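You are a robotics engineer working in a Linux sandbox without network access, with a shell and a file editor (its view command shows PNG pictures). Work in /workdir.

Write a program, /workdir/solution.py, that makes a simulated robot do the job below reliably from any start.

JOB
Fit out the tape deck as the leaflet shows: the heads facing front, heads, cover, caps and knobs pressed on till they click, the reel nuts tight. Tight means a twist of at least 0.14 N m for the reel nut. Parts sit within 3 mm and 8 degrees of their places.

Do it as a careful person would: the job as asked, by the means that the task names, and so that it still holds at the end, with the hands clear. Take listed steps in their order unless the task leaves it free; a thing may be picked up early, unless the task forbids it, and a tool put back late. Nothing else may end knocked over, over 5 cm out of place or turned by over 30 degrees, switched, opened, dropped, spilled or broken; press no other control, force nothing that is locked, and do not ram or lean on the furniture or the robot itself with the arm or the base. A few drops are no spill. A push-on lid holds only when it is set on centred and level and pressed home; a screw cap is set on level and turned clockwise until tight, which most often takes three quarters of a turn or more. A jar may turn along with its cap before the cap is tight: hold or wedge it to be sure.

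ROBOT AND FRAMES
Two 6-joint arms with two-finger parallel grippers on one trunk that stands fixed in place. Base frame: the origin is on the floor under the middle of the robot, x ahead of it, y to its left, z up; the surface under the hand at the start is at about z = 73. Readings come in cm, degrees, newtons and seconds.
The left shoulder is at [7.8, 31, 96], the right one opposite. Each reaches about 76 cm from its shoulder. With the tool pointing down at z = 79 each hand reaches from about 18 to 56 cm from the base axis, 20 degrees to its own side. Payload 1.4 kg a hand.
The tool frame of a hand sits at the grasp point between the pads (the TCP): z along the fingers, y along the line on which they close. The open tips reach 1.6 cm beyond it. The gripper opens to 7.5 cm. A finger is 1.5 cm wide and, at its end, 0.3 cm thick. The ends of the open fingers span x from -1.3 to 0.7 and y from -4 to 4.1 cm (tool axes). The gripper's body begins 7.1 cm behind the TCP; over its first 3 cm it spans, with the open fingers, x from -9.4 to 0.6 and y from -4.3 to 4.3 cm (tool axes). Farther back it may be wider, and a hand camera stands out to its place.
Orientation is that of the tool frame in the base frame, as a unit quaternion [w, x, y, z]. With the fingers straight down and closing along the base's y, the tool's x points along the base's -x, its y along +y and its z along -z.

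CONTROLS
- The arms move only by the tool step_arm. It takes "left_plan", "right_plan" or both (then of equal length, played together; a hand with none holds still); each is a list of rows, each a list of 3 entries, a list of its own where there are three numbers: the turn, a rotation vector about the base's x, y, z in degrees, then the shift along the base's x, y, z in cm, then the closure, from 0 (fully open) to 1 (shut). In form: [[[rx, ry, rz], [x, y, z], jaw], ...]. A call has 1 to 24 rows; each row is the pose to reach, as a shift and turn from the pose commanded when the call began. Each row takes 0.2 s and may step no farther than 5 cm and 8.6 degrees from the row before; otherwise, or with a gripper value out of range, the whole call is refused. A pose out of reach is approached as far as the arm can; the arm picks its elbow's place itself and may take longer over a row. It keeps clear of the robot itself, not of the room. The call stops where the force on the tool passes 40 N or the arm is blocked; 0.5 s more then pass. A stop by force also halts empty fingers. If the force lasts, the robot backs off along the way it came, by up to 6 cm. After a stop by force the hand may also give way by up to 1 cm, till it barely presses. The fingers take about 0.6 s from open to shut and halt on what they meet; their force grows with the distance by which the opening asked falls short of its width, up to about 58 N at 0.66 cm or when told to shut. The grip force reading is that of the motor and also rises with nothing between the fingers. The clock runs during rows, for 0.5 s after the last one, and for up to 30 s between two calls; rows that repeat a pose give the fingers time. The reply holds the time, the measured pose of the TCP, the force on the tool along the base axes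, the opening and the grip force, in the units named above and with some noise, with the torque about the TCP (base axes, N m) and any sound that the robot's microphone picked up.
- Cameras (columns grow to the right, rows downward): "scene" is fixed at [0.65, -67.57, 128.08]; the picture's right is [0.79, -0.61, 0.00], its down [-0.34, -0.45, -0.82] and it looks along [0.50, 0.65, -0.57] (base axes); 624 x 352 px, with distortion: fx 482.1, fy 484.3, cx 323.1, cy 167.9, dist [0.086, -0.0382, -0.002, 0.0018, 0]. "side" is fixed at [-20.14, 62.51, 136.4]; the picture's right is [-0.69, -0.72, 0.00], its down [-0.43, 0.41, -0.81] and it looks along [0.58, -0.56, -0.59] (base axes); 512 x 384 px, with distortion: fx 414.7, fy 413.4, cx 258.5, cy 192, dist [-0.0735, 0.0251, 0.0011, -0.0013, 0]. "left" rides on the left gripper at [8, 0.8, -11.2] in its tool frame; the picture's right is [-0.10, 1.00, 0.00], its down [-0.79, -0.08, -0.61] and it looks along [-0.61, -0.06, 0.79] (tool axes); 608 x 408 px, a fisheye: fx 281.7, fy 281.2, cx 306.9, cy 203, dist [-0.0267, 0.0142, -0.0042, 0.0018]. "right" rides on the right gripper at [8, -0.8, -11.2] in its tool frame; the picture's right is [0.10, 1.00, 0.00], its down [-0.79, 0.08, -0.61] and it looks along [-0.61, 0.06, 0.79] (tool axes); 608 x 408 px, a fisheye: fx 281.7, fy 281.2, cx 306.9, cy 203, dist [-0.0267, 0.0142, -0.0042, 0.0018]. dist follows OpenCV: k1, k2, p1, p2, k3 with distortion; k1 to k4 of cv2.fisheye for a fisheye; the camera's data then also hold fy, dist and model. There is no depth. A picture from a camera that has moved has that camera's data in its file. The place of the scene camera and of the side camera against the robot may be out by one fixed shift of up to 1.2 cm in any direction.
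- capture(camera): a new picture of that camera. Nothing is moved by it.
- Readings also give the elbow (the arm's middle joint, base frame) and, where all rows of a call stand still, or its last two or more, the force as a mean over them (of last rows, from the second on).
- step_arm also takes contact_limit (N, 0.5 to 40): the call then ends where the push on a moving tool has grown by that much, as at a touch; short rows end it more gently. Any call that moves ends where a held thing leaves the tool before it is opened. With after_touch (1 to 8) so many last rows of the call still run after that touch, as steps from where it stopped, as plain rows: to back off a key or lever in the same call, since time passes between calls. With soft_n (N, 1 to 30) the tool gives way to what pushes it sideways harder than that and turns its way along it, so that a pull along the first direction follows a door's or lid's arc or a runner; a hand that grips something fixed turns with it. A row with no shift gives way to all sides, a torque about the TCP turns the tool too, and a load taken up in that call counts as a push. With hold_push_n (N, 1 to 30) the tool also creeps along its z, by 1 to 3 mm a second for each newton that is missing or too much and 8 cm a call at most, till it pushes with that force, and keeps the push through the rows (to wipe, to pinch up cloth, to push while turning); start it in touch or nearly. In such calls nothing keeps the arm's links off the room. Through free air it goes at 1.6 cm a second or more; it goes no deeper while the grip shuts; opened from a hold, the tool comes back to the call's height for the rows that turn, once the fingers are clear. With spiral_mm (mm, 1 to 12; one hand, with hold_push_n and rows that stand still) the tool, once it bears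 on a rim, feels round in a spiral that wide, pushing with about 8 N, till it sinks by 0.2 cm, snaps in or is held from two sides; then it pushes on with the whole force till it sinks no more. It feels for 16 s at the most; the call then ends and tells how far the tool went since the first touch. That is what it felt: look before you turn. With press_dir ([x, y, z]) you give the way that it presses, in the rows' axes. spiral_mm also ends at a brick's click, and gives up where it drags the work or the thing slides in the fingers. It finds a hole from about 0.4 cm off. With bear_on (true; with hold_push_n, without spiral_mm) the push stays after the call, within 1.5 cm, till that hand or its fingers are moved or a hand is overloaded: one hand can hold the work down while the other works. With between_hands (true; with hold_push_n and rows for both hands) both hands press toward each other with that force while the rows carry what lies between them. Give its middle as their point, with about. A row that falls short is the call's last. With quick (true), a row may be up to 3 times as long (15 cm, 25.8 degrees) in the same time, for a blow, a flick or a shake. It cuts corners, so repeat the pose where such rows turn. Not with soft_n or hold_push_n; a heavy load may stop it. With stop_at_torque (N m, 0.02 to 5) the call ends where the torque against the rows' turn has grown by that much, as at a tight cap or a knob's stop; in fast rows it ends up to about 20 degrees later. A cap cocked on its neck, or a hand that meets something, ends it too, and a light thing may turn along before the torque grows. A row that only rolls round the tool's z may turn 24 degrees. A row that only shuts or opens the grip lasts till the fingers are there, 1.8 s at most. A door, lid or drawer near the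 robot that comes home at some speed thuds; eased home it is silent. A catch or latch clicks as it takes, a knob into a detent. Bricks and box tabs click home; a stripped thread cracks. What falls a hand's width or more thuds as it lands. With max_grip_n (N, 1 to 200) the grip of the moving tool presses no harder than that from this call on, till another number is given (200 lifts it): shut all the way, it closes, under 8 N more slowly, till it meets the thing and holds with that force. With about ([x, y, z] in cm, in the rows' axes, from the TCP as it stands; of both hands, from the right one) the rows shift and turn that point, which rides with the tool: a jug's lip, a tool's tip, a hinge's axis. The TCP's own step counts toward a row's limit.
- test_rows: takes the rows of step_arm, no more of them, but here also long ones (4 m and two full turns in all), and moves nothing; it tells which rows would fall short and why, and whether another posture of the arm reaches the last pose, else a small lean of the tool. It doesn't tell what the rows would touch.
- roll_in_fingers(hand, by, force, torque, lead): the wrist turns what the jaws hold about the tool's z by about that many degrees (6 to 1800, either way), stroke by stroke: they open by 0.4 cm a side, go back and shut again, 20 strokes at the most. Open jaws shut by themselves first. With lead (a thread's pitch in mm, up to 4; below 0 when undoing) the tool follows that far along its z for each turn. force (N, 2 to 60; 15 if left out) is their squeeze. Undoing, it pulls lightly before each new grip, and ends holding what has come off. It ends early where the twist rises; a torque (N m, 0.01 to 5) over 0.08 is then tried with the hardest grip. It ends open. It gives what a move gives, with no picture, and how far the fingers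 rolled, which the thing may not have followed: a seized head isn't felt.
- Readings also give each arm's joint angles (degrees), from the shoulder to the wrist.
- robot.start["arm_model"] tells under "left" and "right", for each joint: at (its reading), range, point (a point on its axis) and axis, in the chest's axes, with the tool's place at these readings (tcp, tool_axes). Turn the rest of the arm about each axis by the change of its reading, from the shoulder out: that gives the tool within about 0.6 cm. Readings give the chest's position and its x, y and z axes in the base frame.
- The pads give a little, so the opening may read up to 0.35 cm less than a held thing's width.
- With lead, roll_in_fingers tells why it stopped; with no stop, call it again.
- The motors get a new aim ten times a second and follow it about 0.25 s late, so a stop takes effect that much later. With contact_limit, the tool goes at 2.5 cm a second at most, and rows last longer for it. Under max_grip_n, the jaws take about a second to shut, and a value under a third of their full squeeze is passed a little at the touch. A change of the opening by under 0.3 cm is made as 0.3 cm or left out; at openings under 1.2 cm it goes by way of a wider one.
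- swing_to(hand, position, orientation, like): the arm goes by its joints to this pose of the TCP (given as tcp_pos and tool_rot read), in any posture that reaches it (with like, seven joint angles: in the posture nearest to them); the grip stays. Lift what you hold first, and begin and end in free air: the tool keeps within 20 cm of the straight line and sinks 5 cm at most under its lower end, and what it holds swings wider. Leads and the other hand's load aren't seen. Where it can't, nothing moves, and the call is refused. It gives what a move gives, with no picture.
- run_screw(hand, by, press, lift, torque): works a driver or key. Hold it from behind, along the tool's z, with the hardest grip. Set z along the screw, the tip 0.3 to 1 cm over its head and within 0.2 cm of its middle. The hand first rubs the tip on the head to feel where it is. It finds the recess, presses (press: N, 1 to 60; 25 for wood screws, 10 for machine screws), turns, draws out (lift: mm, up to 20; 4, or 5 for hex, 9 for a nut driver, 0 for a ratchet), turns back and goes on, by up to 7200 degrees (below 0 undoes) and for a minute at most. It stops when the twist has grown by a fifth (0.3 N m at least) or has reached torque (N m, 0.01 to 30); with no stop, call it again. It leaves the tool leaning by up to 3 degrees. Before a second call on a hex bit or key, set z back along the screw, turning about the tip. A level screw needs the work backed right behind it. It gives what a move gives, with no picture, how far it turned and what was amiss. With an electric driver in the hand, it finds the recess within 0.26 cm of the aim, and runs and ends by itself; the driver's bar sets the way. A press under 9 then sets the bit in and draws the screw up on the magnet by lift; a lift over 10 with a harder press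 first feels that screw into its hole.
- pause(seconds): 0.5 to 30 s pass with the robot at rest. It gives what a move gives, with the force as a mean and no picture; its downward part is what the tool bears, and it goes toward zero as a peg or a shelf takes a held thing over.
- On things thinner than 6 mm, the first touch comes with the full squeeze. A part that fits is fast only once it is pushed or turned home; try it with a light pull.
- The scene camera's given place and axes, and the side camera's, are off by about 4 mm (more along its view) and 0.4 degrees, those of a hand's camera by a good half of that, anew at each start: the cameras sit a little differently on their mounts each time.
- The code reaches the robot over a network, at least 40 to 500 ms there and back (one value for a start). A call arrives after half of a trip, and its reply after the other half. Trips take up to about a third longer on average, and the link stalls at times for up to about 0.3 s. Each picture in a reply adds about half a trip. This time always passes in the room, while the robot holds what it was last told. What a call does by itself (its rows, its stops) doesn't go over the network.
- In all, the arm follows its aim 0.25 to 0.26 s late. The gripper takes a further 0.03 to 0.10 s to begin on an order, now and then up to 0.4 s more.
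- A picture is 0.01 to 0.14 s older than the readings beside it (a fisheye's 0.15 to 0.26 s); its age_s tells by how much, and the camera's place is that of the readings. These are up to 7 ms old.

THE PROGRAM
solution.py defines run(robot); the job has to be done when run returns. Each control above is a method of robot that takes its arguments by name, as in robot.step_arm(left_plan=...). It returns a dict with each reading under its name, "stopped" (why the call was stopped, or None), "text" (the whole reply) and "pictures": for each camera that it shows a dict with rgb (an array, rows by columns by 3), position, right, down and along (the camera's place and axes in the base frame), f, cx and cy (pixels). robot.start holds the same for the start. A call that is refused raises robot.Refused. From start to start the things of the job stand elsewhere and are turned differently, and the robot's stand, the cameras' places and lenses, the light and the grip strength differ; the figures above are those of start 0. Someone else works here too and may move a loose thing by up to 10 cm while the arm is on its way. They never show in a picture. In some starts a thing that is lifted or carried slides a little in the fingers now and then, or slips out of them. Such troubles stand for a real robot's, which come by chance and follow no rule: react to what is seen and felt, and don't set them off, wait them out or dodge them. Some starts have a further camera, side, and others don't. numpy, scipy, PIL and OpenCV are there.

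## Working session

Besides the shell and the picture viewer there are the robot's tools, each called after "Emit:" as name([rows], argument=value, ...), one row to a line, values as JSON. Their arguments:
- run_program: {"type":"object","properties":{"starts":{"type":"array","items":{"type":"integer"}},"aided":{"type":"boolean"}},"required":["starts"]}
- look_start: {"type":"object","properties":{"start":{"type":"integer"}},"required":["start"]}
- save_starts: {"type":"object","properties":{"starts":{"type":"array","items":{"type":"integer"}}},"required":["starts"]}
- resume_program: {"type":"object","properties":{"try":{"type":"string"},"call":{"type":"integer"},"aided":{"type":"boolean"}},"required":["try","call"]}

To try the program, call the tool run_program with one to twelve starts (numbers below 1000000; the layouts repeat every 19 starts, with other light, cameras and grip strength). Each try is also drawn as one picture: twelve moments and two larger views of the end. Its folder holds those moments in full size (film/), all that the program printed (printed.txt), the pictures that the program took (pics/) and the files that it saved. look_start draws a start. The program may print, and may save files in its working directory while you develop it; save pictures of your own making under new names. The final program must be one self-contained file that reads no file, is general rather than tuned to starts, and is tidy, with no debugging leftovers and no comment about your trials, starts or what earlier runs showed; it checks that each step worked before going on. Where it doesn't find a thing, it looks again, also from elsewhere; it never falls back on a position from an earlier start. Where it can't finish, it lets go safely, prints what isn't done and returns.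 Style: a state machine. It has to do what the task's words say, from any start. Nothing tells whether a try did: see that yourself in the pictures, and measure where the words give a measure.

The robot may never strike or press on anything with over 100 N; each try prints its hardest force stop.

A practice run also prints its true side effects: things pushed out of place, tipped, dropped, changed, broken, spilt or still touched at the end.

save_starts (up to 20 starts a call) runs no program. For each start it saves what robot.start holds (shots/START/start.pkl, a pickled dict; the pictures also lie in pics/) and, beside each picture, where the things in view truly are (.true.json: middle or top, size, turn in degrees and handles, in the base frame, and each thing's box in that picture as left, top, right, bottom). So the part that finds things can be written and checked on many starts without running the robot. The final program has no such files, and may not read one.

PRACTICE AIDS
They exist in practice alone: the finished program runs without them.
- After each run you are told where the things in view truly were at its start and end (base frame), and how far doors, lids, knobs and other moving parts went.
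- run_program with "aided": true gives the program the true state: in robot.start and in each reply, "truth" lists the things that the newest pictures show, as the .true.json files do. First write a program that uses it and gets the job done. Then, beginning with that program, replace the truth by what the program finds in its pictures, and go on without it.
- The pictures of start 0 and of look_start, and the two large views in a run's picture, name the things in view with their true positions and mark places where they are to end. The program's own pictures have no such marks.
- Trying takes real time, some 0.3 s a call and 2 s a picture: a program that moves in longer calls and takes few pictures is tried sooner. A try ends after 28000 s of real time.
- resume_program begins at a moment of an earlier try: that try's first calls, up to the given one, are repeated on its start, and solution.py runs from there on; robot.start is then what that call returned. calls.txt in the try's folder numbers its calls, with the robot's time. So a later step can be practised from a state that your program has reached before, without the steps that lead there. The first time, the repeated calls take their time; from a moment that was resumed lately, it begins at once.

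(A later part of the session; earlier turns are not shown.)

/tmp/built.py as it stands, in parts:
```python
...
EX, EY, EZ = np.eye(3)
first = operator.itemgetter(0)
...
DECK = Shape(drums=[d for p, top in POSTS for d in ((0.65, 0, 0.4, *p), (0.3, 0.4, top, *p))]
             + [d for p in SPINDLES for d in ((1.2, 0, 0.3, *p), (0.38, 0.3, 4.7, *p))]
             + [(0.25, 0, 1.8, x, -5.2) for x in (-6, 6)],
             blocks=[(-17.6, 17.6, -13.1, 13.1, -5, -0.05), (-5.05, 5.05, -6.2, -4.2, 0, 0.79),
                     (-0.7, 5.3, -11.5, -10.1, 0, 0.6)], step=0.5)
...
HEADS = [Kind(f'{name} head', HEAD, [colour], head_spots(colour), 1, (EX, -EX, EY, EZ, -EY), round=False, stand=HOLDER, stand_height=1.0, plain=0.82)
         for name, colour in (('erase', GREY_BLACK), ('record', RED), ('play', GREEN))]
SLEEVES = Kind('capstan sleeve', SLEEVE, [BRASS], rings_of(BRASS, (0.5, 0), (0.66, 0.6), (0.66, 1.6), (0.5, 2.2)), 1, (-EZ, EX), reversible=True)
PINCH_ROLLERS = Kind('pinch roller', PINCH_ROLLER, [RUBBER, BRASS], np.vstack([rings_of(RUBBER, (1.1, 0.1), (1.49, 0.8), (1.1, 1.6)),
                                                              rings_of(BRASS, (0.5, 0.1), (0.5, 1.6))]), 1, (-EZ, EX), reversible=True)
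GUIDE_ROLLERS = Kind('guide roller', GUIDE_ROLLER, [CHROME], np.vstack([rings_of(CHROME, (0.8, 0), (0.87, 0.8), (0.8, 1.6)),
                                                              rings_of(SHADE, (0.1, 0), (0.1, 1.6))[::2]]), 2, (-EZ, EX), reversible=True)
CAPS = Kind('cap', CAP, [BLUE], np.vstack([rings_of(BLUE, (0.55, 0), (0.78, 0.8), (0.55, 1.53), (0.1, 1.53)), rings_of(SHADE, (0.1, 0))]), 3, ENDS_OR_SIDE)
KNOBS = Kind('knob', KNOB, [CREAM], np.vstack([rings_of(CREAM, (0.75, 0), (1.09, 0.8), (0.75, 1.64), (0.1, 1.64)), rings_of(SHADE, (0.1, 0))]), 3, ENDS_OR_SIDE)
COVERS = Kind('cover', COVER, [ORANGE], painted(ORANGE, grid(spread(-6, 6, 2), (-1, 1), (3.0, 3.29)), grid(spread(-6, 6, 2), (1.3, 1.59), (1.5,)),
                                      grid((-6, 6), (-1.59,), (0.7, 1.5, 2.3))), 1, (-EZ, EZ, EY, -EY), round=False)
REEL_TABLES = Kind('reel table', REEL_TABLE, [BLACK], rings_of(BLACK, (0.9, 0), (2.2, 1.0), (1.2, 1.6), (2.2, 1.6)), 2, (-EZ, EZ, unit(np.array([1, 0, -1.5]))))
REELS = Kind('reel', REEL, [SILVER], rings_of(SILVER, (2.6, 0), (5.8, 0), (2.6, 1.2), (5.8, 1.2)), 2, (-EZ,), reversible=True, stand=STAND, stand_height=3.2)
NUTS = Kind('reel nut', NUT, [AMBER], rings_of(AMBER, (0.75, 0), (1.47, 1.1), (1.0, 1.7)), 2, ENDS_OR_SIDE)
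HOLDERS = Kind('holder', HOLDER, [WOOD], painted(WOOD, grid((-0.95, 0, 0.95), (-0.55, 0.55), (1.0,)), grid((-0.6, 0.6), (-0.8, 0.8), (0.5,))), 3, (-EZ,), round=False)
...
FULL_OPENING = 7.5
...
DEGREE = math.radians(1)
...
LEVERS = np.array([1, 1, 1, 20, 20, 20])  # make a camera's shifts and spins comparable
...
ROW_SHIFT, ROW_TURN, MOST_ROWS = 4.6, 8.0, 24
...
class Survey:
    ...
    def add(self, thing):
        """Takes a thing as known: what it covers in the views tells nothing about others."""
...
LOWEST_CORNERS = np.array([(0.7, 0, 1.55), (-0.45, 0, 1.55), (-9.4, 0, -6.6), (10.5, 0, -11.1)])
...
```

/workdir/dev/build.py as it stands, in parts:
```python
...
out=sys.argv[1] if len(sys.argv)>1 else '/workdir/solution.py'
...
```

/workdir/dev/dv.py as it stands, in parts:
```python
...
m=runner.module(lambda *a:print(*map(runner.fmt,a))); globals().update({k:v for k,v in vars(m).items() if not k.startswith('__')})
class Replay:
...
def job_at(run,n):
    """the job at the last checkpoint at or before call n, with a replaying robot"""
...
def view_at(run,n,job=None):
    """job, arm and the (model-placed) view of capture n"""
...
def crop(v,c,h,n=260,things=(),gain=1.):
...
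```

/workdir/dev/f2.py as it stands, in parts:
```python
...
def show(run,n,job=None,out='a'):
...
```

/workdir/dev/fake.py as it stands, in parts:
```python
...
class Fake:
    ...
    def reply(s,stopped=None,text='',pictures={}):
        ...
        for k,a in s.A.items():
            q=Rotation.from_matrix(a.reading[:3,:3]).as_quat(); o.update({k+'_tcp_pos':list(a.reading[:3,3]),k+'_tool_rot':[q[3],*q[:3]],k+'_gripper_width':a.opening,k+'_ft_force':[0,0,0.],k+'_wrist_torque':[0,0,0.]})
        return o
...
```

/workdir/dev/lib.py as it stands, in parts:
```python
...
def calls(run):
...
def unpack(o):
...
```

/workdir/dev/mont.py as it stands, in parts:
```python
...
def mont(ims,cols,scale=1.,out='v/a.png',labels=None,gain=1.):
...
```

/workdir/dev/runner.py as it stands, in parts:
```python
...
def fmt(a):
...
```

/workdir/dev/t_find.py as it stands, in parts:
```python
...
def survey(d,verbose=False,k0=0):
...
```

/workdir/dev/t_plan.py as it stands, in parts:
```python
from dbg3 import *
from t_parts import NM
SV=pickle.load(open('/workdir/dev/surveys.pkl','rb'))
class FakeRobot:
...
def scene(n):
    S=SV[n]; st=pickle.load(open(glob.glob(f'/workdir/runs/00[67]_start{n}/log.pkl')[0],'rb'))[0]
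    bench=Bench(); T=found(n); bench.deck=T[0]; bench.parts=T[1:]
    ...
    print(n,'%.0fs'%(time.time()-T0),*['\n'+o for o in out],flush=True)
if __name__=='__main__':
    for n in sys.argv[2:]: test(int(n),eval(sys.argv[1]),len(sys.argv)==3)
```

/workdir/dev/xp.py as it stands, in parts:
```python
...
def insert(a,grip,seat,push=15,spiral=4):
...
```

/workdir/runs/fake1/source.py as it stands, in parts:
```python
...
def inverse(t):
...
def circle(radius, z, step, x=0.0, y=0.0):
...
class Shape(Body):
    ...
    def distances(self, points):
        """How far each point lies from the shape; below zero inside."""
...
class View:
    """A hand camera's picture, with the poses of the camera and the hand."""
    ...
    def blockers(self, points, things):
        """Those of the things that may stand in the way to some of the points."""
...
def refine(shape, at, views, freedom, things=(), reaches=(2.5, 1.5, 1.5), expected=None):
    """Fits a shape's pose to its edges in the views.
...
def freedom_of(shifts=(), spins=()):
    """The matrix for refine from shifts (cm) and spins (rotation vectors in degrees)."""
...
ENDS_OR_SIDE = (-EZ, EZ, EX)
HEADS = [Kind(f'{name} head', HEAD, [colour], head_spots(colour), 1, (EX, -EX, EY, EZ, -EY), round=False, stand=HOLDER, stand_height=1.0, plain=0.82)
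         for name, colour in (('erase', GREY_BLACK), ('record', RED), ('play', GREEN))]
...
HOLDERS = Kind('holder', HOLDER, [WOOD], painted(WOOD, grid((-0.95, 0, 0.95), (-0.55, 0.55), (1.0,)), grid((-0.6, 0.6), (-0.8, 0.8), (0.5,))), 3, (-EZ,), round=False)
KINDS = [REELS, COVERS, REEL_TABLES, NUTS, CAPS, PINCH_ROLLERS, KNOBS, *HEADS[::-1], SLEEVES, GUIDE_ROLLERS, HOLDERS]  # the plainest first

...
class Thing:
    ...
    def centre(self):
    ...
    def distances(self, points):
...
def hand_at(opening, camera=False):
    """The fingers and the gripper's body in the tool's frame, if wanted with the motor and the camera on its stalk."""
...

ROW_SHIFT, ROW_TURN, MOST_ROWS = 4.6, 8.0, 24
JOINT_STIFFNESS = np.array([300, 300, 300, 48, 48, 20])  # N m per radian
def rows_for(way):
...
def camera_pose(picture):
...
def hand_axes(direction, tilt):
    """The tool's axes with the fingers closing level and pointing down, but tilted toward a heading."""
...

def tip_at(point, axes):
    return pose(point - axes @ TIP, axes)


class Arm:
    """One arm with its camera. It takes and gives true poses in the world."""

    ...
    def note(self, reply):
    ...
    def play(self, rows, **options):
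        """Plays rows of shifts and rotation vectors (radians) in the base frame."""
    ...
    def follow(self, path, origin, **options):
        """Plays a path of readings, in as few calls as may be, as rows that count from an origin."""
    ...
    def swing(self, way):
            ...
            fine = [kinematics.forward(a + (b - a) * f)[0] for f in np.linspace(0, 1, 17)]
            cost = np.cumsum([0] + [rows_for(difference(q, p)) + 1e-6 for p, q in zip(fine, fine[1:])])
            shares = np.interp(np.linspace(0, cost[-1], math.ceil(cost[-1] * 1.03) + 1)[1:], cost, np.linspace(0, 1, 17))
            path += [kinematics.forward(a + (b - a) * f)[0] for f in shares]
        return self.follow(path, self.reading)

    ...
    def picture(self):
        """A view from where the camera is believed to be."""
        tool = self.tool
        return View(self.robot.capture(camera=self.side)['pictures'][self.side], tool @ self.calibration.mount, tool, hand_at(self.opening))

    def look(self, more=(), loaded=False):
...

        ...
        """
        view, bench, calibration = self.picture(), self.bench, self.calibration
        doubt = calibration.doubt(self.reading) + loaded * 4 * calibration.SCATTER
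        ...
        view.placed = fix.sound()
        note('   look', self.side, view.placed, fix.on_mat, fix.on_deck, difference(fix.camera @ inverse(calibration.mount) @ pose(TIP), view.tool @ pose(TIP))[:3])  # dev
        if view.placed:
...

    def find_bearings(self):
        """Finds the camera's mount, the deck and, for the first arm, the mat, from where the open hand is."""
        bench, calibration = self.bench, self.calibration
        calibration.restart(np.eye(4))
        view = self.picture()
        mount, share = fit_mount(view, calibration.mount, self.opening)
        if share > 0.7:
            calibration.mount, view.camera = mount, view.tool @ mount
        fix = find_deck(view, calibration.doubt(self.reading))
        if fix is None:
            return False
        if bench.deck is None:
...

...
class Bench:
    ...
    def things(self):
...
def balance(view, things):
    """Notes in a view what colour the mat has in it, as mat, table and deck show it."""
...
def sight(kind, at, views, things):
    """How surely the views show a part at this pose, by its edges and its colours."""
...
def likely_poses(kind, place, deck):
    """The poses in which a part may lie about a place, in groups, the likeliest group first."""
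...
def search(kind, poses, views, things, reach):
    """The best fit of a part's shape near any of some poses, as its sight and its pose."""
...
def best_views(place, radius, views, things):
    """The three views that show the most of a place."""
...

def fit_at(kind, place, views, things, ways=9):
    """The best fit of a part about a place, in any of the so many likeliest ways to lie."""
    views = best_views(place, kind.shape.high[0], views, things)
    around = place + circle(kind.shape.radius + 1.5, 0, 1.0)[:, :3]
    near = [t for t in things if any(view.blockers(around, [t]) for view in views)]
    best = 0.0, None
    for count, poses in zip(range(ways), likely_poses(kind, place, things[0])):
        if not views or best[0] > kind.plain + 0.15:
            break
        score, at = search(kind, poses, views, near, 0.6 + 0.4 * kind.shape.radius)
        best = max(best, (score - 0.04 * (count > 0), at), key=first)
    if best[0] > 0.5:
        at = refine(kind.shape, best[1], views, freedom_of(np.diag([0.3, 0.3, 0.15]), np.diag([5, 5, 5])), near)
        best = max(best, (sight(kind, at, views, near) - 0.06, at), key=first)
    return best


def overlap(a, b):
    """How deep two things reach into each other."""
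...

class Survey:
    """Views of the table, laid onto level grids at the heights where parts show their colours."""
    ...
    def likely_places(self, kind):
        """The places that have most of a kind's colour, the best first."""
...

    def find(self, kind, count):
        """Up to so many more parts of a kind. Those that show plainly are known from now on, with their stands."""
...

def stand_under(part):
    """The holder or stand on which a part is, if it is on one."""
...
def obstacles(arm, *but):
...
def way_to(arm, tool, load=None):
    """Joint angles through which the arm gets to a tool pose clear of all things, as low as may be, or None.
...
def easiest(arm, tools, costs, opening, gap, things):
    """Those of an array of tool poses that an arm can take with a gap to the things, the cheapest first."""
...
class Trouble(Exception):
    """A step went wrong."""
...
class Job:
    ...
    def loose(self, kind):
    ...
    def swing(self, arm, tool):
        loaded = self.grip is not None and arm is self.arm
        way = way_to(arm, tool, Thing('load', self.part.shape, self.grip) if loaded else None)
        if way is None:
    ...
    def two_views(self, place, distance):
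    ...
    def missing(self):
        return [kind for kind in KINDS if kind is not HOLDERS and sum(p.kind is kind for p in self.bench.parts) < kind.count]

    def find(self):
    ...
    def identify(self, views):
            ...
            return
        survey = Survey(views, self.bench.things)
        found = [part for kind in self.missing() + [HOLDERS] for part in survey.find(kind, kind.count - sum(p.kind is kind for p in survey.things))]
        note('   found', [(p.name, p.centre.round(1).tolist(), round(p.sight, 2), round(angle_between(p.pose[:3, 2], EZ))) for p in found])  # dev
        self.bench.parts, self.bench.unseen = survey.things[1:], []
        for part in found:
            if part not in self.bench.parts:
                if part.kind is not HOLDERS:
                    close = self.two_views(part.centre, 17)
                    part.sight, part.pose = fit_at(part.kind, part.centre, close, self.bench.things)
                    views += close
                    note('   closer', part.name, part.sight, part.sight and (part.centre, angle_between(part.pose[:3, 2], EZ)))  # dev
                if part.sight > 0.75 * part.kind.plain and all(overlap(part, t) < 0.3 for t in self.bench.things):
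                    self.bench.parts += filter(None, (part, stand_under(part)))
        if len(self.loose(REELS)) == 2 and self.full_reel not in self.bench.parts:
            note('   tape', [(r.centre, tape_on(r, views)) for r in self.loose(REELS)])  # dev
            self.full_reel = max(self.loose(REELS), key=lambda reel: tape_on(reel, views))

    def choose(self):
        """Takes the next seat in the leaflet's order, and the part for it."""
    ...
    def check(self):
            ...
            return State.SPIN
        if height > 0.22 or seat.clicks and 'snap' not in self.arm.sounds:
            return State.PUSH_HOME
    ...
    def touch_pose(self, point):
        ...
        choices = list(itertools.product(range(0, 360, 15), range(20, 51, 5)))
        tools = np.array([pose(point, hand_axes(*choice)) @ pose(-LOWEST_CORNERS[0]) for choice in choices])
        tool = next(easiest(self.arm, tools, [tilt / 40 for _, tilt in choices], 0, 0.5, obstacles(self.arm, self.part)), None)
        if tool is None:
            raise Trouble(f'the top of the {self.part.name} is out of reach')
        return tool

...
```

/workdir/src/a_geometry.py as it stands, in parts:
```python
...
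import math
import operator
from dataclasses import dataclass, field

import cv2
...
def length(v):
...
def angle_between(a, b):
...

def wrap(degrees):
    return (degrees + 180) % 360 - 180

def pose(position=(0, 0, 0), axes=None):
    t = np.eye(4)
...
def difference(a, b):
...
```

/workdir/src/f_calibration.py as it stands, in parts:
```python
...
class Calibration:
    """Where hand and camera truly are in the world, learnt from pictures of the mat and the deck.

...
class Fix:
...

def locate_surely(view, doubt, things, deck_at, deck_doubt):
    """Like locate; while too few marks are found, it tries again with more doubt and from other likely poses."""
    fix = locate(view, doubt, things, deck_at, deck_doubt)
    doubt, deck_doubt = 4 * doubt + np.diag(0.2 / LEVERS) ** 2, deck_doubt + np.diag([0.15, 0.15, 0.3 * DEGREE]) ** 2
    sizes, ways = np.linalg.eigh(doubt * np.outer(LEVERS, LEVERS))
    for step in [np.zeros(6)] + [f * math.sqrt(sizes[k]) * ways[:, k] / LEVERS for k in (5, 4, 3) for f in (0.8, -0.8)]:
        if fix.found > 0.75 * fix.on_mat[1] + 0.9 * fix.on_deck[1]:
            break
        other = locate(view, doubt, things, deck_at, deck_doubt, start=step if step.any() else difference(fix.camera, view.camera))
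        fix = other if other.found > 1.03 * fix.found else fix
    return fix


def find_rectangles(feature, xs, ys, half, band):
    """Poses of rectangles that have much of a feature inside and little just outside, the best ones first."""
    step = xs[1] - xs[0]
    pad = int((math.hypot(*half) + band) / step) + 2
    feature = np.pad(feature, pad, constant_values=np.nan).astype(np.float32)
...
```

```bash
cd /workdir; cat > dev/f5.py <<'EOF'
from dv import *
import f2
run,n=sys.argv[1],int(sys.argv[2]); job=job_at(run,n-1); r=job.robot
class Stop_(Exception): pass
old=m.Arm.look
def look(self,*a,**k):
    if r.n==n-1: raise Stop_
    return old(self,*a,**k)
m.Arm.look=look
try: getattr(job,job.state.value)()
except Stop_: pass
f2.show(run,n,job)
EOF
python dev/f5.py 013_start101 28 | tail -5
```

```text
   swing left 1 True None [-.32 .58 .46]
doubt [0.08 0.09 0.18 0.25 0.16 0.11] [0.04 0.03 0.  ]
[  7 120] [10 86] [ 0.  0.  0.  0.  0. -0.] [ 0.    0.   -0.05 -0.   -0.   -0.  ]
[  7 120] [12 86] [ 0.  0.  0.  0.  0. -0.] [-0.01 -0.04 -0.27 -0.01 -0.   -0.  ]
[  5 120] [24 86] [ 0.  0.  0.  0.  0. -0.] [ 0.08 -0.08 -0.33 -0.01 -0.   -0.  ]
```

View /workdir/v/a.png

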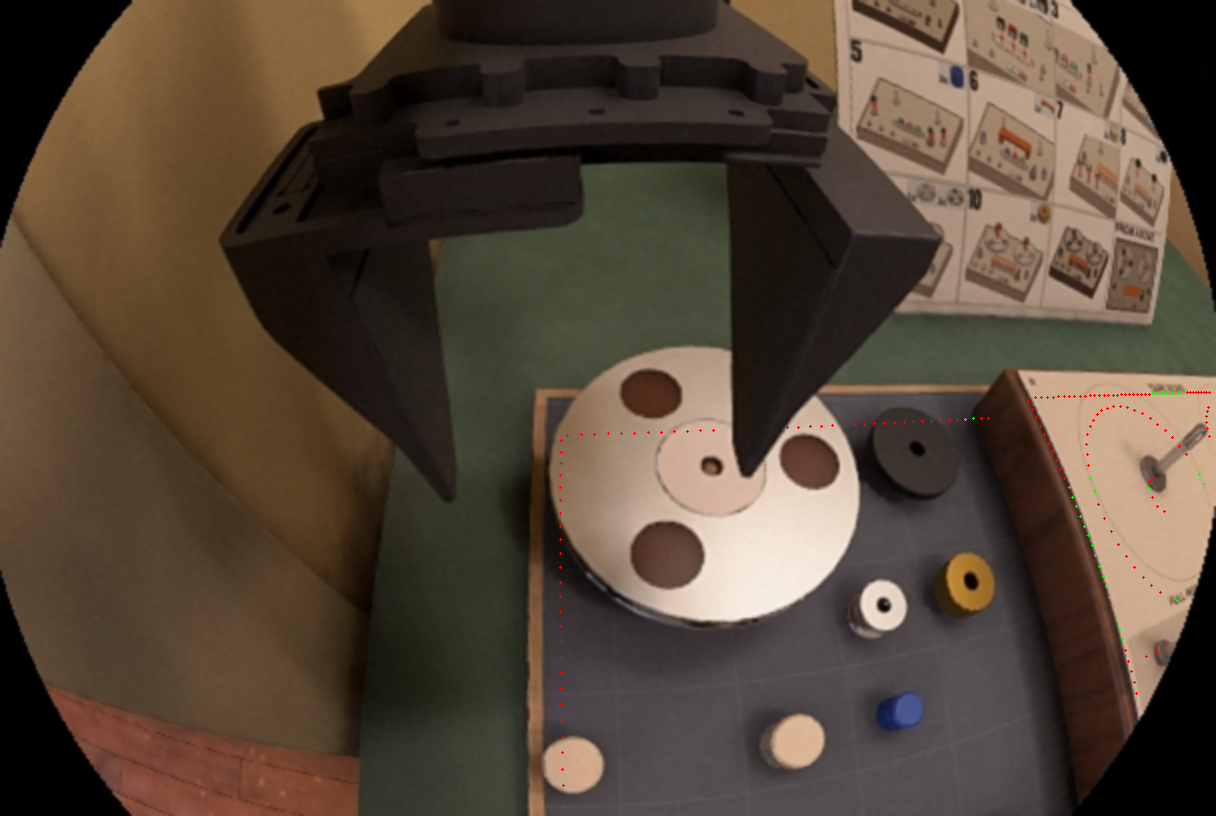

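```bash
cd /workdir; cat > dev/f6.py <<'EOF'
from dv import *
def rd(o,s): w,x,y,z=o[s+'_tool_rot']; return pose(o[s+'_tcp_pos'],Rotation.from_quat([x,y,z,w]).as_matrix())
for run in ('013_start101','013_start96','013_start105'):
    c=lib.calls(run); print(run)
    for n in range(10,32):
        if c[n][0]=='capture':
            s=c[n][1]['camera']; o,p=c[n][2],c[n-1][2]; pl=c[n-1][1].get(s+'_plan',[])
            print(n,'age',o['pictures'][s]['age_s'],'dt %.2f'%(o['time']-p['time']),'rows',len(pl),'dur %.1f'%(p['time']-c[n-2][2]['time']),runner.fmt(difference(rd(o,s),rd(p,s))*(1,1,1,57,57,57)),'last step',np.subtract(pl[-1][:2],pl[-2][:2]).ravel().round(1) if len(pl)>1 else '',[l for l in p['text'].split('\n') if not l.startswith(('left','right','chest','time'))])
EOF
python dev/f6.py
```

```text
013_start101Traceback (most recent call last):
  File "/workdir/dev/f6.py", line 8, in <module>
    print(n,'age',o['pictures'][s]['age_s'],'dt %.2f'%(o['time']-p['time']),'rows',len(pl),'dur %.1f'%(p['time']-c[n-2][2]['time']),runner.fmt(difference(rd(o,s),rd(p,s))*(1,1,1,57,57,57)),'last step',np.subtract(pl[-1][:2],pl[-2][:2]).ravel().round(1) if len(pl)>1 else '',[l for l in p['text'].split('\n') if not l.startswith(('left','right','chest','time'))])
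                                                       ~^^^^^^^^
KeyError: 'time'
```

```bash
cd /workdir; python - <<'EOF'
import sys; sys.path.insert(0,'dev')
from lib import *
c=calls('013_start101'); print({k:v for k,v in c[28][2].items() if k!='pictures'})
for run in ('013_start101','013_start96','013_start105'):
  c=calls(run); print(run)
  for n in range(10,32):
    if c[n][0]=='capture':
        s=c[n][1]['camera']; o,p=c[n][2],c[n-1][2]; pl=c[n-1][1].get(s+'_plan',[]); P=o['pictures'][s]
        import numpy as np
        print(n,'age',P['age_s'],'rows',len(pl),'t',p['time'],'last step',np.subtract(pl[-1][:2],pl[-2][:2]).ravel().round(1) if len(pl)>1 else '',[l for l in p['text'].split('\n') if not l.startswith(('left','right','chest','time'))])
EOF
grep " look" runs/013_start101/log.txt | head -12; sed -n 25,31p runs/013_start101/calls.txt | cut -c1-200
```

```text
{'stopped': None, 'text': 'taken', 'taken': ''}
013_start101
11 age 0.172 rows 6 t 13.5 last step [-0.4  0.7  6.3 -2.2  2.  -2.9] []
13 age 0.174 rows 5 t 15.5 last step [ 0.1  0.1 -6.7  0.2 -4.  -0.2] []
15 age 0.189 rows 5 t 17.7 last step [-0.1 -0.1 -6.7 -0.7 -3.2  0. ] []
17 age 0.172 rows 4 t 19.5 last step [ 0.  -0.   1.5  3.9  0.6 -0.7] []
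19 age 0.164 rows 8 t 22.0 last step [ 0.2  5.3  0.1 -0.6 -0.2 -4. ] []
22 age 0.187 rows 7 t 27.0 last step [-0.3  0.2 -5.  -1.8 -3.2 -1.5] []
24 age 0.206 rows 6 t 29.2 last step [ 0.1  0.1  7.4  0.   3.5 -0.1] []
26 age 0.208 rows 4 t 31.0 last step [ 0.6  0.1 -2.5 -0.8  4.2  0.1] []
28 age 0.184 rows 4 t 32.8 last step [-0.2 -0.1  1.7  3.8 -1.4 -0.8] []
30 age 0.212 rows 8 t 35.7 last step [-1.9  5.2 -0.1 -0.7  0.  -4. ] []
013_start96
11 age 0.225 rows 6 t 15.2 last step [-0.5  0.5  5.2 -1.1  2.2 -2.9] []
13 age 0.227 rows 5 t 17.7 last step [ 0.1  0.  -6.5  0.1 -4.  -0.2] []
15 age 0.239 rows 4 t 20.1 last step [-0.  -0.  -7.4 -0.7 -4.2 -0. ] []
17 age 0.244 rows 9 t 23.3 last step [-0.3  0.   7.1  1.3  0.5 -0.2] []
19 age 0.227 rows 6 t 25.8 last step [ 2.1 -0.9 -6.6 -0.1  2.8  0. ] []
22 age 0.226 rows 7 t 31.6 last step [-0.1  0.1 -3.8 -0.8 -3.5 -1.6] []
24 age 0.224 rows 5 t 34.0 last step [ 0.1  0.   7.2  0.3  4.1 -0.1] []
26 age 0.254 rows 4 t 36.1 last step [ 0.2  0.2 -3.6 -0.5  3.9  0. ] []
28 age 0.255 rows 4 t 38.3 last step [-0.5 -2.8  7.1  3.1 -0.8 -0.2] []
30 age 0.23 rows 4 t 40.7 last step [-0.1  0.  -4.4 -0.4 -4.  -0.1] []
013_start105
11 age 0.231 rows 5 t 15.7 last step [-0.8  1.5  4.6 -1.5  0.4 -3.4] []
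13 age 0.228 rows 5 t 18.4 last step [ 0.   0.1 -6.6  0.2 -3.7 -0.1] []
15 age 0.21 rows 4 t 20.8 last step [-0.2 -0.1 -7.5 -0.7 -4.2  0.1] []
17 age 0.211 rows 4 t 23.2 last step [-0.7 -2.5  2.2  3.4  0.9 -0.2] []
19 age 0.209 rows 4 t 25.7 last step [ 0.  -0.   4.9 -0.2  3.9 -0. ] []
22 age 0.198 rows 8 t 31.5 last step [ 0.1  0.1 -4.7 -1.8 -3.8 -1.5] []
24 age 0.205 rows 5 t 34.1 last step [ 0.2 -0.1  6.9  0.2  3.5 -0. ] []
26 age 0.187 rows 4 t 36.5 last step [-0.1 -0.   2.4 -0.3  3.8  0. ] []
28 age 0.202 rows 4 t 38.9 last step [ 0.2 -2.7  3.5  3.4 -0.7 -0.3] []
30 age 0.182 rows 4 t 41.5 last step [-0.  -0.  -4.5 -0.3 -3.8 -0. ] []
   5    look left True [118 124] [315 322] [.05 -.01 .03]
   9    look right True [117 197] [271 280] [-.02 .01 .05]
  11    look right True [82 83] [207 211] [-.10 .53 .26]
  13    look right True [114 186] [172 174] [.09 .19 .02]
  15    look right True [139 159] [122 127] [.16 .01 -.00]
  17    look right True [97 121] [69 74] [.13 -.01 .02]
  19    look right True [55 104] [271 290] [-.05 -.17 -.05]
  22    look left True [87 108] [204 204] [.24 .31 -.08]
  24    look left True [127 133] [256 258] [.23 .07 -.11]
  26    look left True [153 170] [203 209] [.11 .05 -.05]
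  28    look left False [9 120] [25 86] [.03 -.24 -.25]
  30    look left True [50 104] [284 286] [.08 -.11 .02]
25 31.0 s step_arm
26 31.1 s capture
27 32.8 s step_arm
28 33.0 s capture
29 35.7 s step_arm
30 35.8 s capture
31 67.2 s step_arm
```

```bash
cd /workdir; cat >> dev/dv.py <<'EOF'
class Halt(Exception): pass
def upto(run,n):
    """replays the job up to just before call n"""
    job=job_at(run,n-1); r=job.robot; real=Replay.__getattr__
    def ga(s,name):
        f=real(s,name)
        def g(**kw):
            if s.n==n-1: raise Halt
            return f(**kw)
        return g
    Replay.__getattr__=ga; nt=m.note; m.note=lambda *a:None
    try:
        while True: job.state=getattr(job,job.state.value)()
    except Halt: pass
    Replay.__getattr__=real; m.note=nt; return job
EOF
cat > dev/f7.py <<'EOF'
from dv import *
job=upto('013_start101',28); job,arm,v=view_at('013_start101',28,job); b=job.bench; c=job.robot.c
print(c[27][1], c[27][2]['text']); print(c[25][2]['text'])
p=lib.unpack(c[28][2])['pictures']['left']; print('cam vs reading',difference(camera_pose(p),arm.reading@arm.calibration.mount)*(1,1,1,57,57,57))
D=np.diag([1,1,1,.03,.03,.03])**2
for st in ([0,-2,0],[1,-2,0],[1,-1,0],[0,0,0]):
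    f=locate(v,D,b.things,b.deck.pose,b.deck_doubt,start=np.r_[st,0,0,0]); print(f.on_mat,f.on_deck,difference(f.camera,v.camera)*(1,1,1,57,57,57),(f.camera@inverse(arm.calibration.mount))[:3,3]-v.tool[:3,3])
print(v.tool)
EOF
python dev/f7.py
```

```text
{'left_plan': [[[-0.151, -0.069, 1.154], [4.032, 0.703, 0.605], 0.0], [[-0.323, -0.14, 2.435], [8.147, 0.93, 0.876], 0.0], [[-0.524, -0.216, 3.9], [12.248, 0.501, 0.698], 0.0], [[-0.765, -0.295, 5.626], [16.041, -0.87, -0.116], 0.0]]} time: 32.8
left_tcp_pos: [50.02, 49.14, 87.32]
left_tool_rot: [0.037, -0.022, 0.999, 0.007]
left_ft_force: [-6.5, -1.9, -1.3]
left_wrist_torque: [0.02, -0.06, -0.06]
left_gripper_width: 7.5
left_grip_force: 0.0
left_joint angles: [-22.0, 61.8, 0.0, 34.7, 79.1, 89.2, -19.5]
left_elbow: [29.41, 39.5, 108.49]
right_tcp_pos: [27.79, -38.07, 96.87]
right_tool_rot: [0.021, -0.001, 1.0, 0.005]
right_ft_force: [1.4, 0.2, -0.2]
right_wrist_torque: [-0.05, 0.02, 0.0]
right_gripper_width: 7.5
right_grip_force: 0.0
right_joint angles: [-17.9, -1.4, 0.0, 108.2, 71.1, 88.7, -18.0]
right_elbow: [7.29, -30.4, 122.41]
left joints allow a turn about the tool's z of: [100.0, -140.0]
chest position: [0.0, -0.01, 95.99]
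chest axes: [[1.0, 0.0, -0.0001], [0.0, 1.0, 0.0], [0.0001, 0.0, 1.0]]
time: 31.0
left_tcp_pos: [33.43, 49.7, 86.95]
left_tool_rot: [0.027, 0.023, 0.999, 0.01]
left_ft_force: [-5.6, -2.9, 0.1]
left_wrist_torque: [0.03, -0.08, 0.0]
left_gripper_width: 7.5
left_grip_force: 0.1
left_joint angles: [-31.8, 23.2, 0.0, 101.6, 51.9, 89.2, -34.4]
left_elbow: [16.49, 36.5, 120.28]
right_tcp_pos: [27.8, -38.05, 96.87]
right_tool_rot: [0.021, -0.001, 1.0, 0.005]
right_ft_force: [1.2, -0.6, 1.2]
right_wrist_torque: [-0.04, 0.03, 0.04]
right_gripper_width: 7.5
right_grip_force: 0.1
right_joint angles: [-17.9, -1.4, 0.0, 108.2, 71.1, 88.7, -18.0]
right_elbow: [7.29, -30.4, 122.41]
left joints allow a turn about the tool's z of: [80.0, -160.0]
chest position: [0.0, -0.01, 95.99]
chest axes: [[1.0, 0.0, 0.0], [0.0, 1.0, 0.0], [0.0, 0.0, 1.0]]
cam vs reading [-0.16 -0.01  0.16  0.07 -0.08  0.07]
[ 92 120] [83 86] [ 0.27 -0.78 -0.99 -2.43 -1.05 -0.26] [ 0.51 -1.25 -1.32]
[ 92 120] [83 86] [ 0.27 -0.78 -0.99 -2.43 -1.05 -0.26] [ 0.51 -1.25 -1.32]
[ 92 120] [83 86] [ 0.27 -0.78 -0.99 -2.43 -1.05 -0.26] [ 0.51 -1.25 -1.32]
[ 92 120] [83 86] [ 0.28 -0.78 -0.99 -2.43 -1.05 -0.27] [ 0.52 -1.25 -1.32]
[[  0.07  -1.    -0.   -40.66]
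 [ -1.    -0.07   0.02   5.82]
 [ -0.02   0.    -1.    13.26]
 [  0.     0.     0.     1.  ]]
```

```bash
cd /workdir; cat > dev/ed.py <<'EOF'
import glob
def rep(key,old,new,count=1):
    p=glob.glob(f'/workdir/src/{key}_*.py')[0]; s=open(p).read()
    assert s.count(old)>=1,('NOT FOUND',old[:80]); assert count!=1 or s.count(old)==1,('AMBIGUOUS',old[:80])
    open(p,'w').write(s.replace(old,new))
def between(key,start,end,new):
    """replaces from start up to (not including) end"""
    p=glob.glob(f'/workdir/src/{key}_*.py')[0]; s=open(p).read(); assert s.count(start)==1,('START',s.count(start),start); a=s.index(start); b=s.index(end,a+1) if end else len(s)
    open(p,'w').write(s[:a]+new+s[b:])
EOF
cat > /tmp/e.py <<'EOF'
import sys; sys.path.insert(0,'/workdir/dev')
from ed import *
rep('a',"import operator\nfrom dataclasses import dataclass, field","import operator\nimport time\nfrom dataclasses import dataclass")
between('a',"def wrap(degrees)","def pose(","")
between('g',"def tip_at(","class Arm","")
between('f',"def locate_surely","def find_rectangles",'''def locate_surely(view, doubt, things, deck_at, deck_doubt):
    """Like locate; while too few marks are found, it tries again with more doubt and from other likely poses."""
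    fix = locate(view, doubt, things, deck_at, deck_doubt)
    if fix.on_deck[0] < 0.8 * fix.on_deck[1] - 30:
        deck_doubt = deck_doubt + np.diag([0.15, 0.15, 0.3 * DEGREE]) ** 2
    wider, widest = (4 * doubt + np.diag(size / LEVERS) ** 2 for size in (0.2, 0.8))
    sizes, ways = np.linalg.eigh(wider * np.outer(LEVERS, LEVERS))
    starts = [f * math.sqrt(sizes[k]) * ways[:, k] / LEVERS for k in (5, 4, 3) for f in (0.8, -0.8)]
    for doubt, start in [(wider, np.zeros(6)), (widest, np.zeros(6))] + [(wider, start) for start in starts]:
        if fix.found > 0.6 * fix.on_mat[1] + 0.9 * fix.on_deck[1]:
            break
        other = locate(view, doubt, things, deck_at, deck_doubt, start=start)
        fix = other if other.found > 1.03 * fix.found else fix
    return fix


''')
rep('g',"""            cost = np.cumsum([0] + [rows_for(difference(q, p)) + 1e-6 for p, q in zip(fine, fine[1:])])""",
"""            least = abs(b - a).max() / 16 / (JOINT_STEP * DEGREE) + 1e-6
            cost = np.cumsum([0] + [max(least, rows_for(difference(q, p))) for p, q in itertools.pairwise(fine)])""")
rep('g',"        return self.follow(path, self.reading)","        return self.follow(path + path[-1:], self.reading)")
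rep('g',"ROW_SHIFT, ROW_TURN, MOST_ROWS = 4.6, 8.0, 24","ROW_SHIFT, ROW_TURN, JOINT_STEP, MOST_ROWS = 4.6, 8.0, 12.0, 24")
rep('g',"""        tool = self.tool
        return View(""","""        tool = self.tool
        time.sleep(0.2)  # a picture is a little older than the call that takes it
        return View(""")
between('g',"        view, bench, calibration = self.picture()","        note('   look'","""        bench, calibration = self.bench, self.calibration
        doubt = calibration.doubt(self.reading) + loaded * 4 * calibration.SCATTER
        for _ in range(2):
            view = self.picture()
            fix = locate_surely(view, doubt, bench.things + list(more), bench.deck.pose, bench.deck_doubt)
            view.placed = fix.sound()
            if view.placed or fix.on_mat[1] + fix.on_deck[1] < 60:
                break
""")
rep('e',"stand_height=1.0, plain=0.82)","stand_height=1.0, plain=0.95)")
rep('e',"KINDS = [REELS, COVERS, REEL_TABLES, NUTS, CAPS, PINCH_ROLLERS, KNOBS, *HEADS[::-1], SLEEVES, GUIDE_ROLLERS, HOLDERS]  # the plainest first",
"""# The kinds in groups that can be mistaken for one another, the plainest first
LOOK_ALIKES = [[REELS], [COVERS], [REEL_TABLES], [NUTS], [CAPS], [PINCH_ROLLERS], [KNOBS, GUIDE_ROLLERS], [SLEEVES], HEADS[:0:-1], HEADS[:1], [HOLDERS]]
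KINDS = [kind for group in LOOK_ALIKES for kind in group]""")
between('h',"def fit_at(","def overlap(",'''def fit_at(kind, place, views, things, ways=9):
    """The part of a kind that fits best about a place, in any of the so many likeliest ways to lie."""
    views = best_views(place, kind.shape.high[0], views, things)
    around = place + circle(kind.shape.radius + 1.5, 0, 1.0)[:, :3]
    near = [t for t in things if any(view.blockers(around, [t]) for view in views)]
    best = 0.0, pose(place)
    for count, poses in zip(range(ways), likely_poses(kind, place, things[0])):
        if not views or best[0] > kind.plain + 0.15:
            break
        score, at = search(kind, poses, views, near, 0.6 + 0.4 * kind.shape.radius)
        best = max(best, (score - 0.04 * (count > 0), at), key=first)
    if best[0] > 0.5:
        at = refine(kind.shape, best[1], views, freedom_of(np.diag([0.3, 0.3, 0.15]), np.diag([5, 5, 5])), near)
        best = max(best, (sight(kind, at, views, near) - 0.06, at), key=first)
    return Thing(kind.name, kind.shape, best[1], kind, best[0])


''')
rep('h',"class Survey:",'''def clashes(part, things):
    """Whether a part would lie in one of some things, or in the shade under a reel."""
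    return any(overlap(part, t) > 0.3 or t.kind is REELS and length((part.centre - t.centre)[:2]) < 6.6 and 1 < (t.centre - part.centre)[2] < 4.5
               for t in things)


def lacking(kind, things):
    return kind.count - sum(t.kind is kind for t in things)


def surest(parts):
    return sorted(parts, key=operator.attrgetter('sight'), reverse=True)


class Survey:''')
between('h',"    def find(self, kind, count):","def stand_under",'''    def find(self, kinds):
        """Looks for parts of kinds that are alike. Those that show plainly are known from now on; it returns the doubtful ones."""
        places = {kind: self.likely_places(kind)[:45 if kind.round else 10] for kind in kinds if lacking(kind, self.things)}
        fits = [fit_at(kind, place, self.views, self.things, 1) for kind in places for place in places[kind][:kind.count + 5]]

        def go_on(kind, more_places, ways):
            for place in more_places:
                plain = self.plain(fits)
                if lacking(kind, self.things + plain) and all(p.distances(place[None])[0] > 1 for p in plain if p.kind is kind):
                    fits.append(fit_at(kind, place, self.views, self.things, ways))

        for kind, likely in places.items():
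            go_on(kind, likely[kind.count + 5:], 1)
            best = [p.centre for p in surest(fits) if p.kind is kind and all(length((p.centre - q)[:2]) > 1 for q in likely[:kind.count + 3])]
            go_on(kind, likely[:kind.count + 3] + best[:kind.count + 1], 9)
        for part in self.plain(fits):
            for thing in filter(None, (part, stand_under(part))):
                self.add(thing)
        return self.apart([p for p in fits if p.sight > 0.5 * p.kind.plain and lacking(p.kind, self.things)])

    def apart(self, fits):
        """Those fits that clash neither with a better one nor with a known thing, the best first."""
        parts = []
        for part in surest(fits):
            parts += [] if clashes(part, self.things + parts) else [part]
        return parts

    def plain(self, fits):
        parts = []
        for part in self.apart([p for p in fits if p.sight > p.kind.plain]):
            parts += [part] if lacking(part.kind, self.things + parts) else []
        return parts


''')
rep('j',"if kind is not HOLDERS and sum(p.kind is kind for p in self.bench.parts) < kind.count]","if kind is not HOLDERS and lacking(kind, self.bench.parts) > 0]")
between('j',"        survey = Survey(views, self.bench.things)","        if len(self.loose(REELS)) == 2",'''        survey = Survey(views, self.bench.things)
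        doubtful = [part for kinds in LOOK_ALIKES for part in survey.find(kinds)]
        note('   found', [(p.name, p.centre, p.sight, round(angle_between(p.pose[:3, 2], EZ))) for p in survey.things if p not in self.bench.things and p.sight])  # dev
        note('   doubtful', [(p.name, p.centre, p.sight, round(angle_between(p.pose[:3, 2], EZ))) for p in doubtful])  # dev
        self.bench.parts, self.bench.unseen, unsure = survey.things[1:], [], []
        for part in surest(doubtful):
            outdone = sum(p.kind is part.kind and p.sight > part.sight + 0.12 for p in unsure) >= lacking(part.kind, self.bench.parts)
            if part.kind is not HOLDERS and not outdone and not clashes(part, self.bench.things) and sum(p.kind is part.kind for p in unsure) < 3:
                close = self.two_views(part.centre, 17)
                views += close
                alike = next(kinds for kinds in LOOK_ALIKES if part.kind in kinds)
                part = surest(fit_at(kind, part.centre, close, self.bench.things) for kind in alike)[0]
                note('   closer', part.name, part.sight, part.centre, angle_between(part.pose[:3, 2], EZ))  # dev
                unsure += [] if self.admit(part, part.kind.plain) else [part]
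        for part in surest(unsure + [p for p in doubtful if p.kind is HOLDERS]):
            self.admit(part, 0.72 * part.kind.plain)
''')
rep('j',"    def choose(self):",'''    def admit(self, part, least_sight):
        """Takes a part as known if it shows well enough and there is room for it."""
        admitted = part.sight > least_sight and lacking(part.kind, self.bench.parts) > 0 and not clashes(part, self.bench.things)
        self.bench.parts += filter(None, (part, stand_under(part))) if admitted else []
        return admitted

    def choose(self):''')
rep('j',"""        way = way_to(arm, tool, Thing(""","""        if not loaded and arm.opening > (1 - arm.closure) * FULL_OPENING + 1:
            arm.play([np.zeros(6)])
        way = way_to(arm, tool, Thing(""")
rep('j',"""        tools = np.array([pose(point, hand_axes(*choice)) @ pose(-LOWEST_CORNERS[0]) for choice in choices])
        tool = next(easiest(self.arm, tools, [tilt / 40 for _, tilt in choices], 0, 0.5, obstacles(self.arm, self.part)), None)
        if tool is None:
            raise Trouble(f'the top of the {self.part.name} is out of reach')
        return tool""","""        tools = np.array([pose(point + 0.7 * EZ, hand_axes(*choice)) @ pose(-LOWEST_CORNERS[0]) for choice in choices])
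        tool = next(easiest(self.arm, tools, [tilt / 40 for _, tilt in choices], 0, 0.6, obstacles(self.arm, self.part)), None)
        if tool is None:
            raise Trouble(f'the top of the {self.part.name} is out of reach')
        return pose(-0.7 * EZ) @ tool""")
rep('j',"if height > 0.22 or seat.clicks","if height > 0.19 or seat.clicks")
EOF
python /tmp/e.py; python dev/lint.py
cat > dev/t_parts.py <<'EOF'
from dv import *
import pickle,glob,time
cv2.setNumThreads(1)
def old_views(n):
    S=pickle.load(open('/workdir/dev/surveys.pkl','rb'))[n]; st,log=pickle.load(open(glob.glob(f'/workdir/runs/00[67]_start{n}/log.pkl')[0],'rb')); out=[]
    def toolp(o,side): q=o[side+'_tool_rot']; return pose(o[side+'_tcp_pos'],Rotation.from_quat(q[1:]+q[:1]).as_matrix())
    for side in ('left','right'):
        seq=[(st,st['pictures'][side])]+[(o,c['pictures'][side]) for s,o,c in log if s==side]
        for s,cam,tool in S['views']:
            if s==side: o,p=min(seq,key=lambda x:np.linalg.norm(difference(S['base'][side]@toolp(x[0],side),tool)*LEVERS)); out.append(View(p,cam,tool,hand_at(7.5)))
    deck=Thing('deck',DECK,S['deck'])
    for v in out: balance(v,[deck])
    return out,deck
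def run_views(run):
    """the views of the first survey of a run, placed anew"""
    job=job_at(run,9); r=job.robot; out=[]; nt=m.note; m.note=lambda *a:None; sl=time.sleep; time.sleep=lambda t:0
    stop=min(int(l.split()[0]) for l in open(f'/workdir/runs/{run}/log.txt') if ' found ' in l); b=job.bench
    for n in range(10,stop+1):
        if r.c[n][0]=='capture':
            _,arm,v=view_at(run,n,job); c=arm.calibration; f=locate_surely(v,c.doubt(arm.reading),b.things,b.deck.pose,b.deck_doubt)
            if f.sound(): v.camera,v.tool=f.camera,f.camera@inverse(c.mount); b.deck.pose=f.deck; c.learn(arm.reading,f.camera,f.information); balance(v,b.things); out.append(v)
    m.note=nt; time.sleep=sl; return out,b.deck
def desc(P): return ' '.join('%s(%.0f,%.0f)%.2f%s'%(p.name[:6],*p.centre[:2],p.sight,'' if p.pose[2,2]>.99 else '/%.0f'%angle_between(p.pose[:3,2],EZ)) for p in P)
if __name__=='__main__':
  for a in sys.argv[1:]:
    views,deck=old_views(int(a)) if a.isdigit() else run_views(a); t0=time.time(); S=Survey(views,[deck]); d=[p for k in LOOK_ALIKES for p in S.find(k)]
    print(a,len(views),'%.0fs'%(time.time()-t0),desc([p for p in S.things if p.sight and (p.sight<1.25 or p.kind in HEADS)]),'\n   lacking',[k.name for k in KINDS if lacking(k,S.things)],desc(d),flush=True)
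EOF
sed -i 's/^from t_parts import NM$//' dev/t_plan.py
export OMP_NUM_THREADS=1 OPENBLAS_NUM_THREADS=1; python dev/t_parts.py 013_start96 013_start101 2 17 & python dev/t_parts.py 013_start105 013_start95 7 18; wait
```

```text
/tmp/built.py 2285 lines; longest 166
unused globals []
unused attrs ['tighten', 'check', 'press', 'plan', 'spin', 'choose', 'recover', 'release', 'enter', 'push_home', 'felt', 'orient', 'pick']
unknown self attrs {'STEP', 'SCATTER', 'DOUBT', 'USUAL', 'HEIGHTS'}
013_start105 10 8s pinch (35,-10)1.19 knob(-41,-6)1.24 knob(-35,-6)1.15 capsta(27,-1)1.24 record(-28,-11)1.11 play h(-34,-11)1.01 erase (-22,-11)0.99 
   lacking [] 
013_start96 10 16s knob(-40,-11)1.23 capsta(23,-15)1.14 record(-28,-11)1.13 play h(-34,-11)1.10 
   lacking ['erase head', 'holder'] erase (29,9)0.65 erase (-9,-14)0.59 holder(-42,14)0.86 holder(20,-15)0.66 holder(-42,13)0.61 holder(42,14)0.60
013_start95 10 30s knob(-40,-5)1.20 knob(-41,-11)1.20 knob(-34,-5)1.12 capsta(24,-6)1.24 record(-25,-10)0.96/90 holder(-28,-11)1.19 
   lacking ['guide roller', 'play head', 'erase head', 'holder'] guide (31,-17)0.95/28 guide (-22,13)0.54/28 guide (20,13)0.51/28 guide (16,-11)0.50 play h(-34,-11)0.94 erase (29,9)0.66 erase (-42,3)0.48/90 holder(-42,14)0.71 holder(-48,-20)0.57 holder(-52,-7)0.54
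013_start101 10 27s cap(28,-9)1.18 knob(-33,-3)1.16 knob(-40,-11)1.12 capsta(35,-11)1.07 record(-28,-11)1.13 
   lacking ['play head', 'erase head', 'holder'] play h(-34,-11)0.86 erase (-15,-14)0.55/8 erase (-7,-14)0.54 erase (-42,4)0.53 erase (-11,-14)0.52 erase (0,-15)0.49 holder(42,-15)0.58 holder(-52,23)0.57 holder(-51,20)0.52
7 10 23s record(-28,-14)0.97/91 play h(-34,-11)0.95 
   lacking ['guide roller', 'erase head', 'holder'] guide (3,-12)0.75/90 guide (-36,-18)0.72 guide (18,14)0.60/28 guide (22,14)0.59/28 guide (30,14)0.53/28 guide (-17,-12)0.51 erase (-22,-11)0.94 erase (13,-14)0.52/90 holder(-28,-11)0.98 holder(-51,-7)0.56 holder(51,13)0.54 holder(-51,21)0.54 holder(-51,-11)0.52 holder(-51,23)0.50
2 10 34s cap(-29,-6)1.07 guide (-25,-17)1.20 knob(-40,-5)1.19 knob(-34,-5)1.17 capsta(30,1)1.23 
   lacking ['play head', 'record head', 'erase head', 'holder'] record(-28,-11)0.94 play h(-34,-11)0.94 play h(2,19)0.57/90 erase (-25,-12)0.57 holder(-22,-11)0.77 holder(-7,-19)0.51
18 10 34s cover(40,-7)1.14 cap(22,-11)1.24 guide (42,-18)1.15 record(-28,-11)1.11 holder(-34,-11)1.10 
   lacking ['cap', 'pinch roller', 'guide roller', 'capstan sleeve', 'play head', 'erase head', 'holder'] cap(28,-11)0.84 pinch (44,8)0.90/24 guide (-25,13)0.79/28 guide (-23,13)0.75/28 guide (-40,-17)0.71 guide (28,14)0.65/28 guide (-21,14)0.63/28 guide (16,-11)0.58 guide (2,-11)0.54 guide (-29,14)0.53/28 capsta(44,3)0.96 play h(-32,-9)0.70/92 erase (-22,-11)0.89 holder(-51,-6)0.54
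17 8 37s cap(-28,-4)1.24 knob(-34,-5)1.22 knob(-40,-5)1.15 knob(-40,-11)1.13 
   lacking ['guide roller', 'capstan sleeve', 'play head', 'record head', 'erase head', 'holder'] guide (-40,-16)0.92/28 guide (-24,14)0.77/28 guide (30,-18)0.64 guide (-28,13)0.60/28 guide (28,14)0.51/33 capsta(24,-15)0.89 play h(-34,-10)0.75 record(-25,-11)0.62/90 record(6,-12)0.50/90 erase (-34,-11)0.49/90
```

```bash
cd /workdir; export OMP_NUM_THREADS=1 OPENBLAS_NUM_THREADS=1; cat > dev/f8.py <<'EOF'
from t_parts import *
ims=[]
for a in sys.argv[1:]:
    views,deck=old_views(int(a)) if a.isdigit() else run_views(a); S=Survey(views,[deck]); [S.find(k) for k in LOOK_ALIKES[:-2]]
    P=S.likely_places(HEADS[0]); c=np.array([-22.2,-10.9,1.9]); print(a,len(P),[(k,p.round(1)) for k,p in enumerate(P) if length((p-c)[:2])<3.5])
    t=fit_at(HEADS[0],c,views,S.things); print(desc([t]),[ (v.eye.round(0)) for v in best_views(c,1,views,S.things)])
    ims+=[crop(v,c,5,250,gain=1.5) for v in (best_views(c,1,views,S.things)*3)[:3]]
mont(ims,3,1,'/workdir/v/a.png')
EOF
python dev/f8.py 013_start96 013_start101 013_start95
```

```text
013_start96 196 [(36, array([-23.6,  -9.9,   1.2])), (42, array([-22.1, -10.2,   2.4])), (69, array([-22.7, -12. ,   1.2]))]
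erase (-22,-11)1.00 [array([-25., -19.,  24.]), array([-12., -23.,  24.]), array([-43., -18.,  24.])]
013_start101 194 [(39, array([-23.3,  -9.9,   1.2])), (55, array([-21.8, -10.2,   2.4])), (71, array([-22.7, -12. ,   1.2])), (116, array([-19.1, -10.2,   2.4])), (128, array([-21.8, -12.6,   2.4]))]
erase (-22,-11)0.98 [array([-25., -18.,  23.]), array([-12., -23.,  24.]), array([-42., -19.,  24.])]
013_start95 195 [(49, array([-23.3,  -9.3,   1.2])), (50, array([-21.8, -10.2,   2.4])), (61, array([-23.9, -11.7,   1.2]))]
erase (-22,-11)1.02 [array([-25., -19.,  24.]), array([-31.,   2.,  24.]), array([-12., -23.,  24.])]
```

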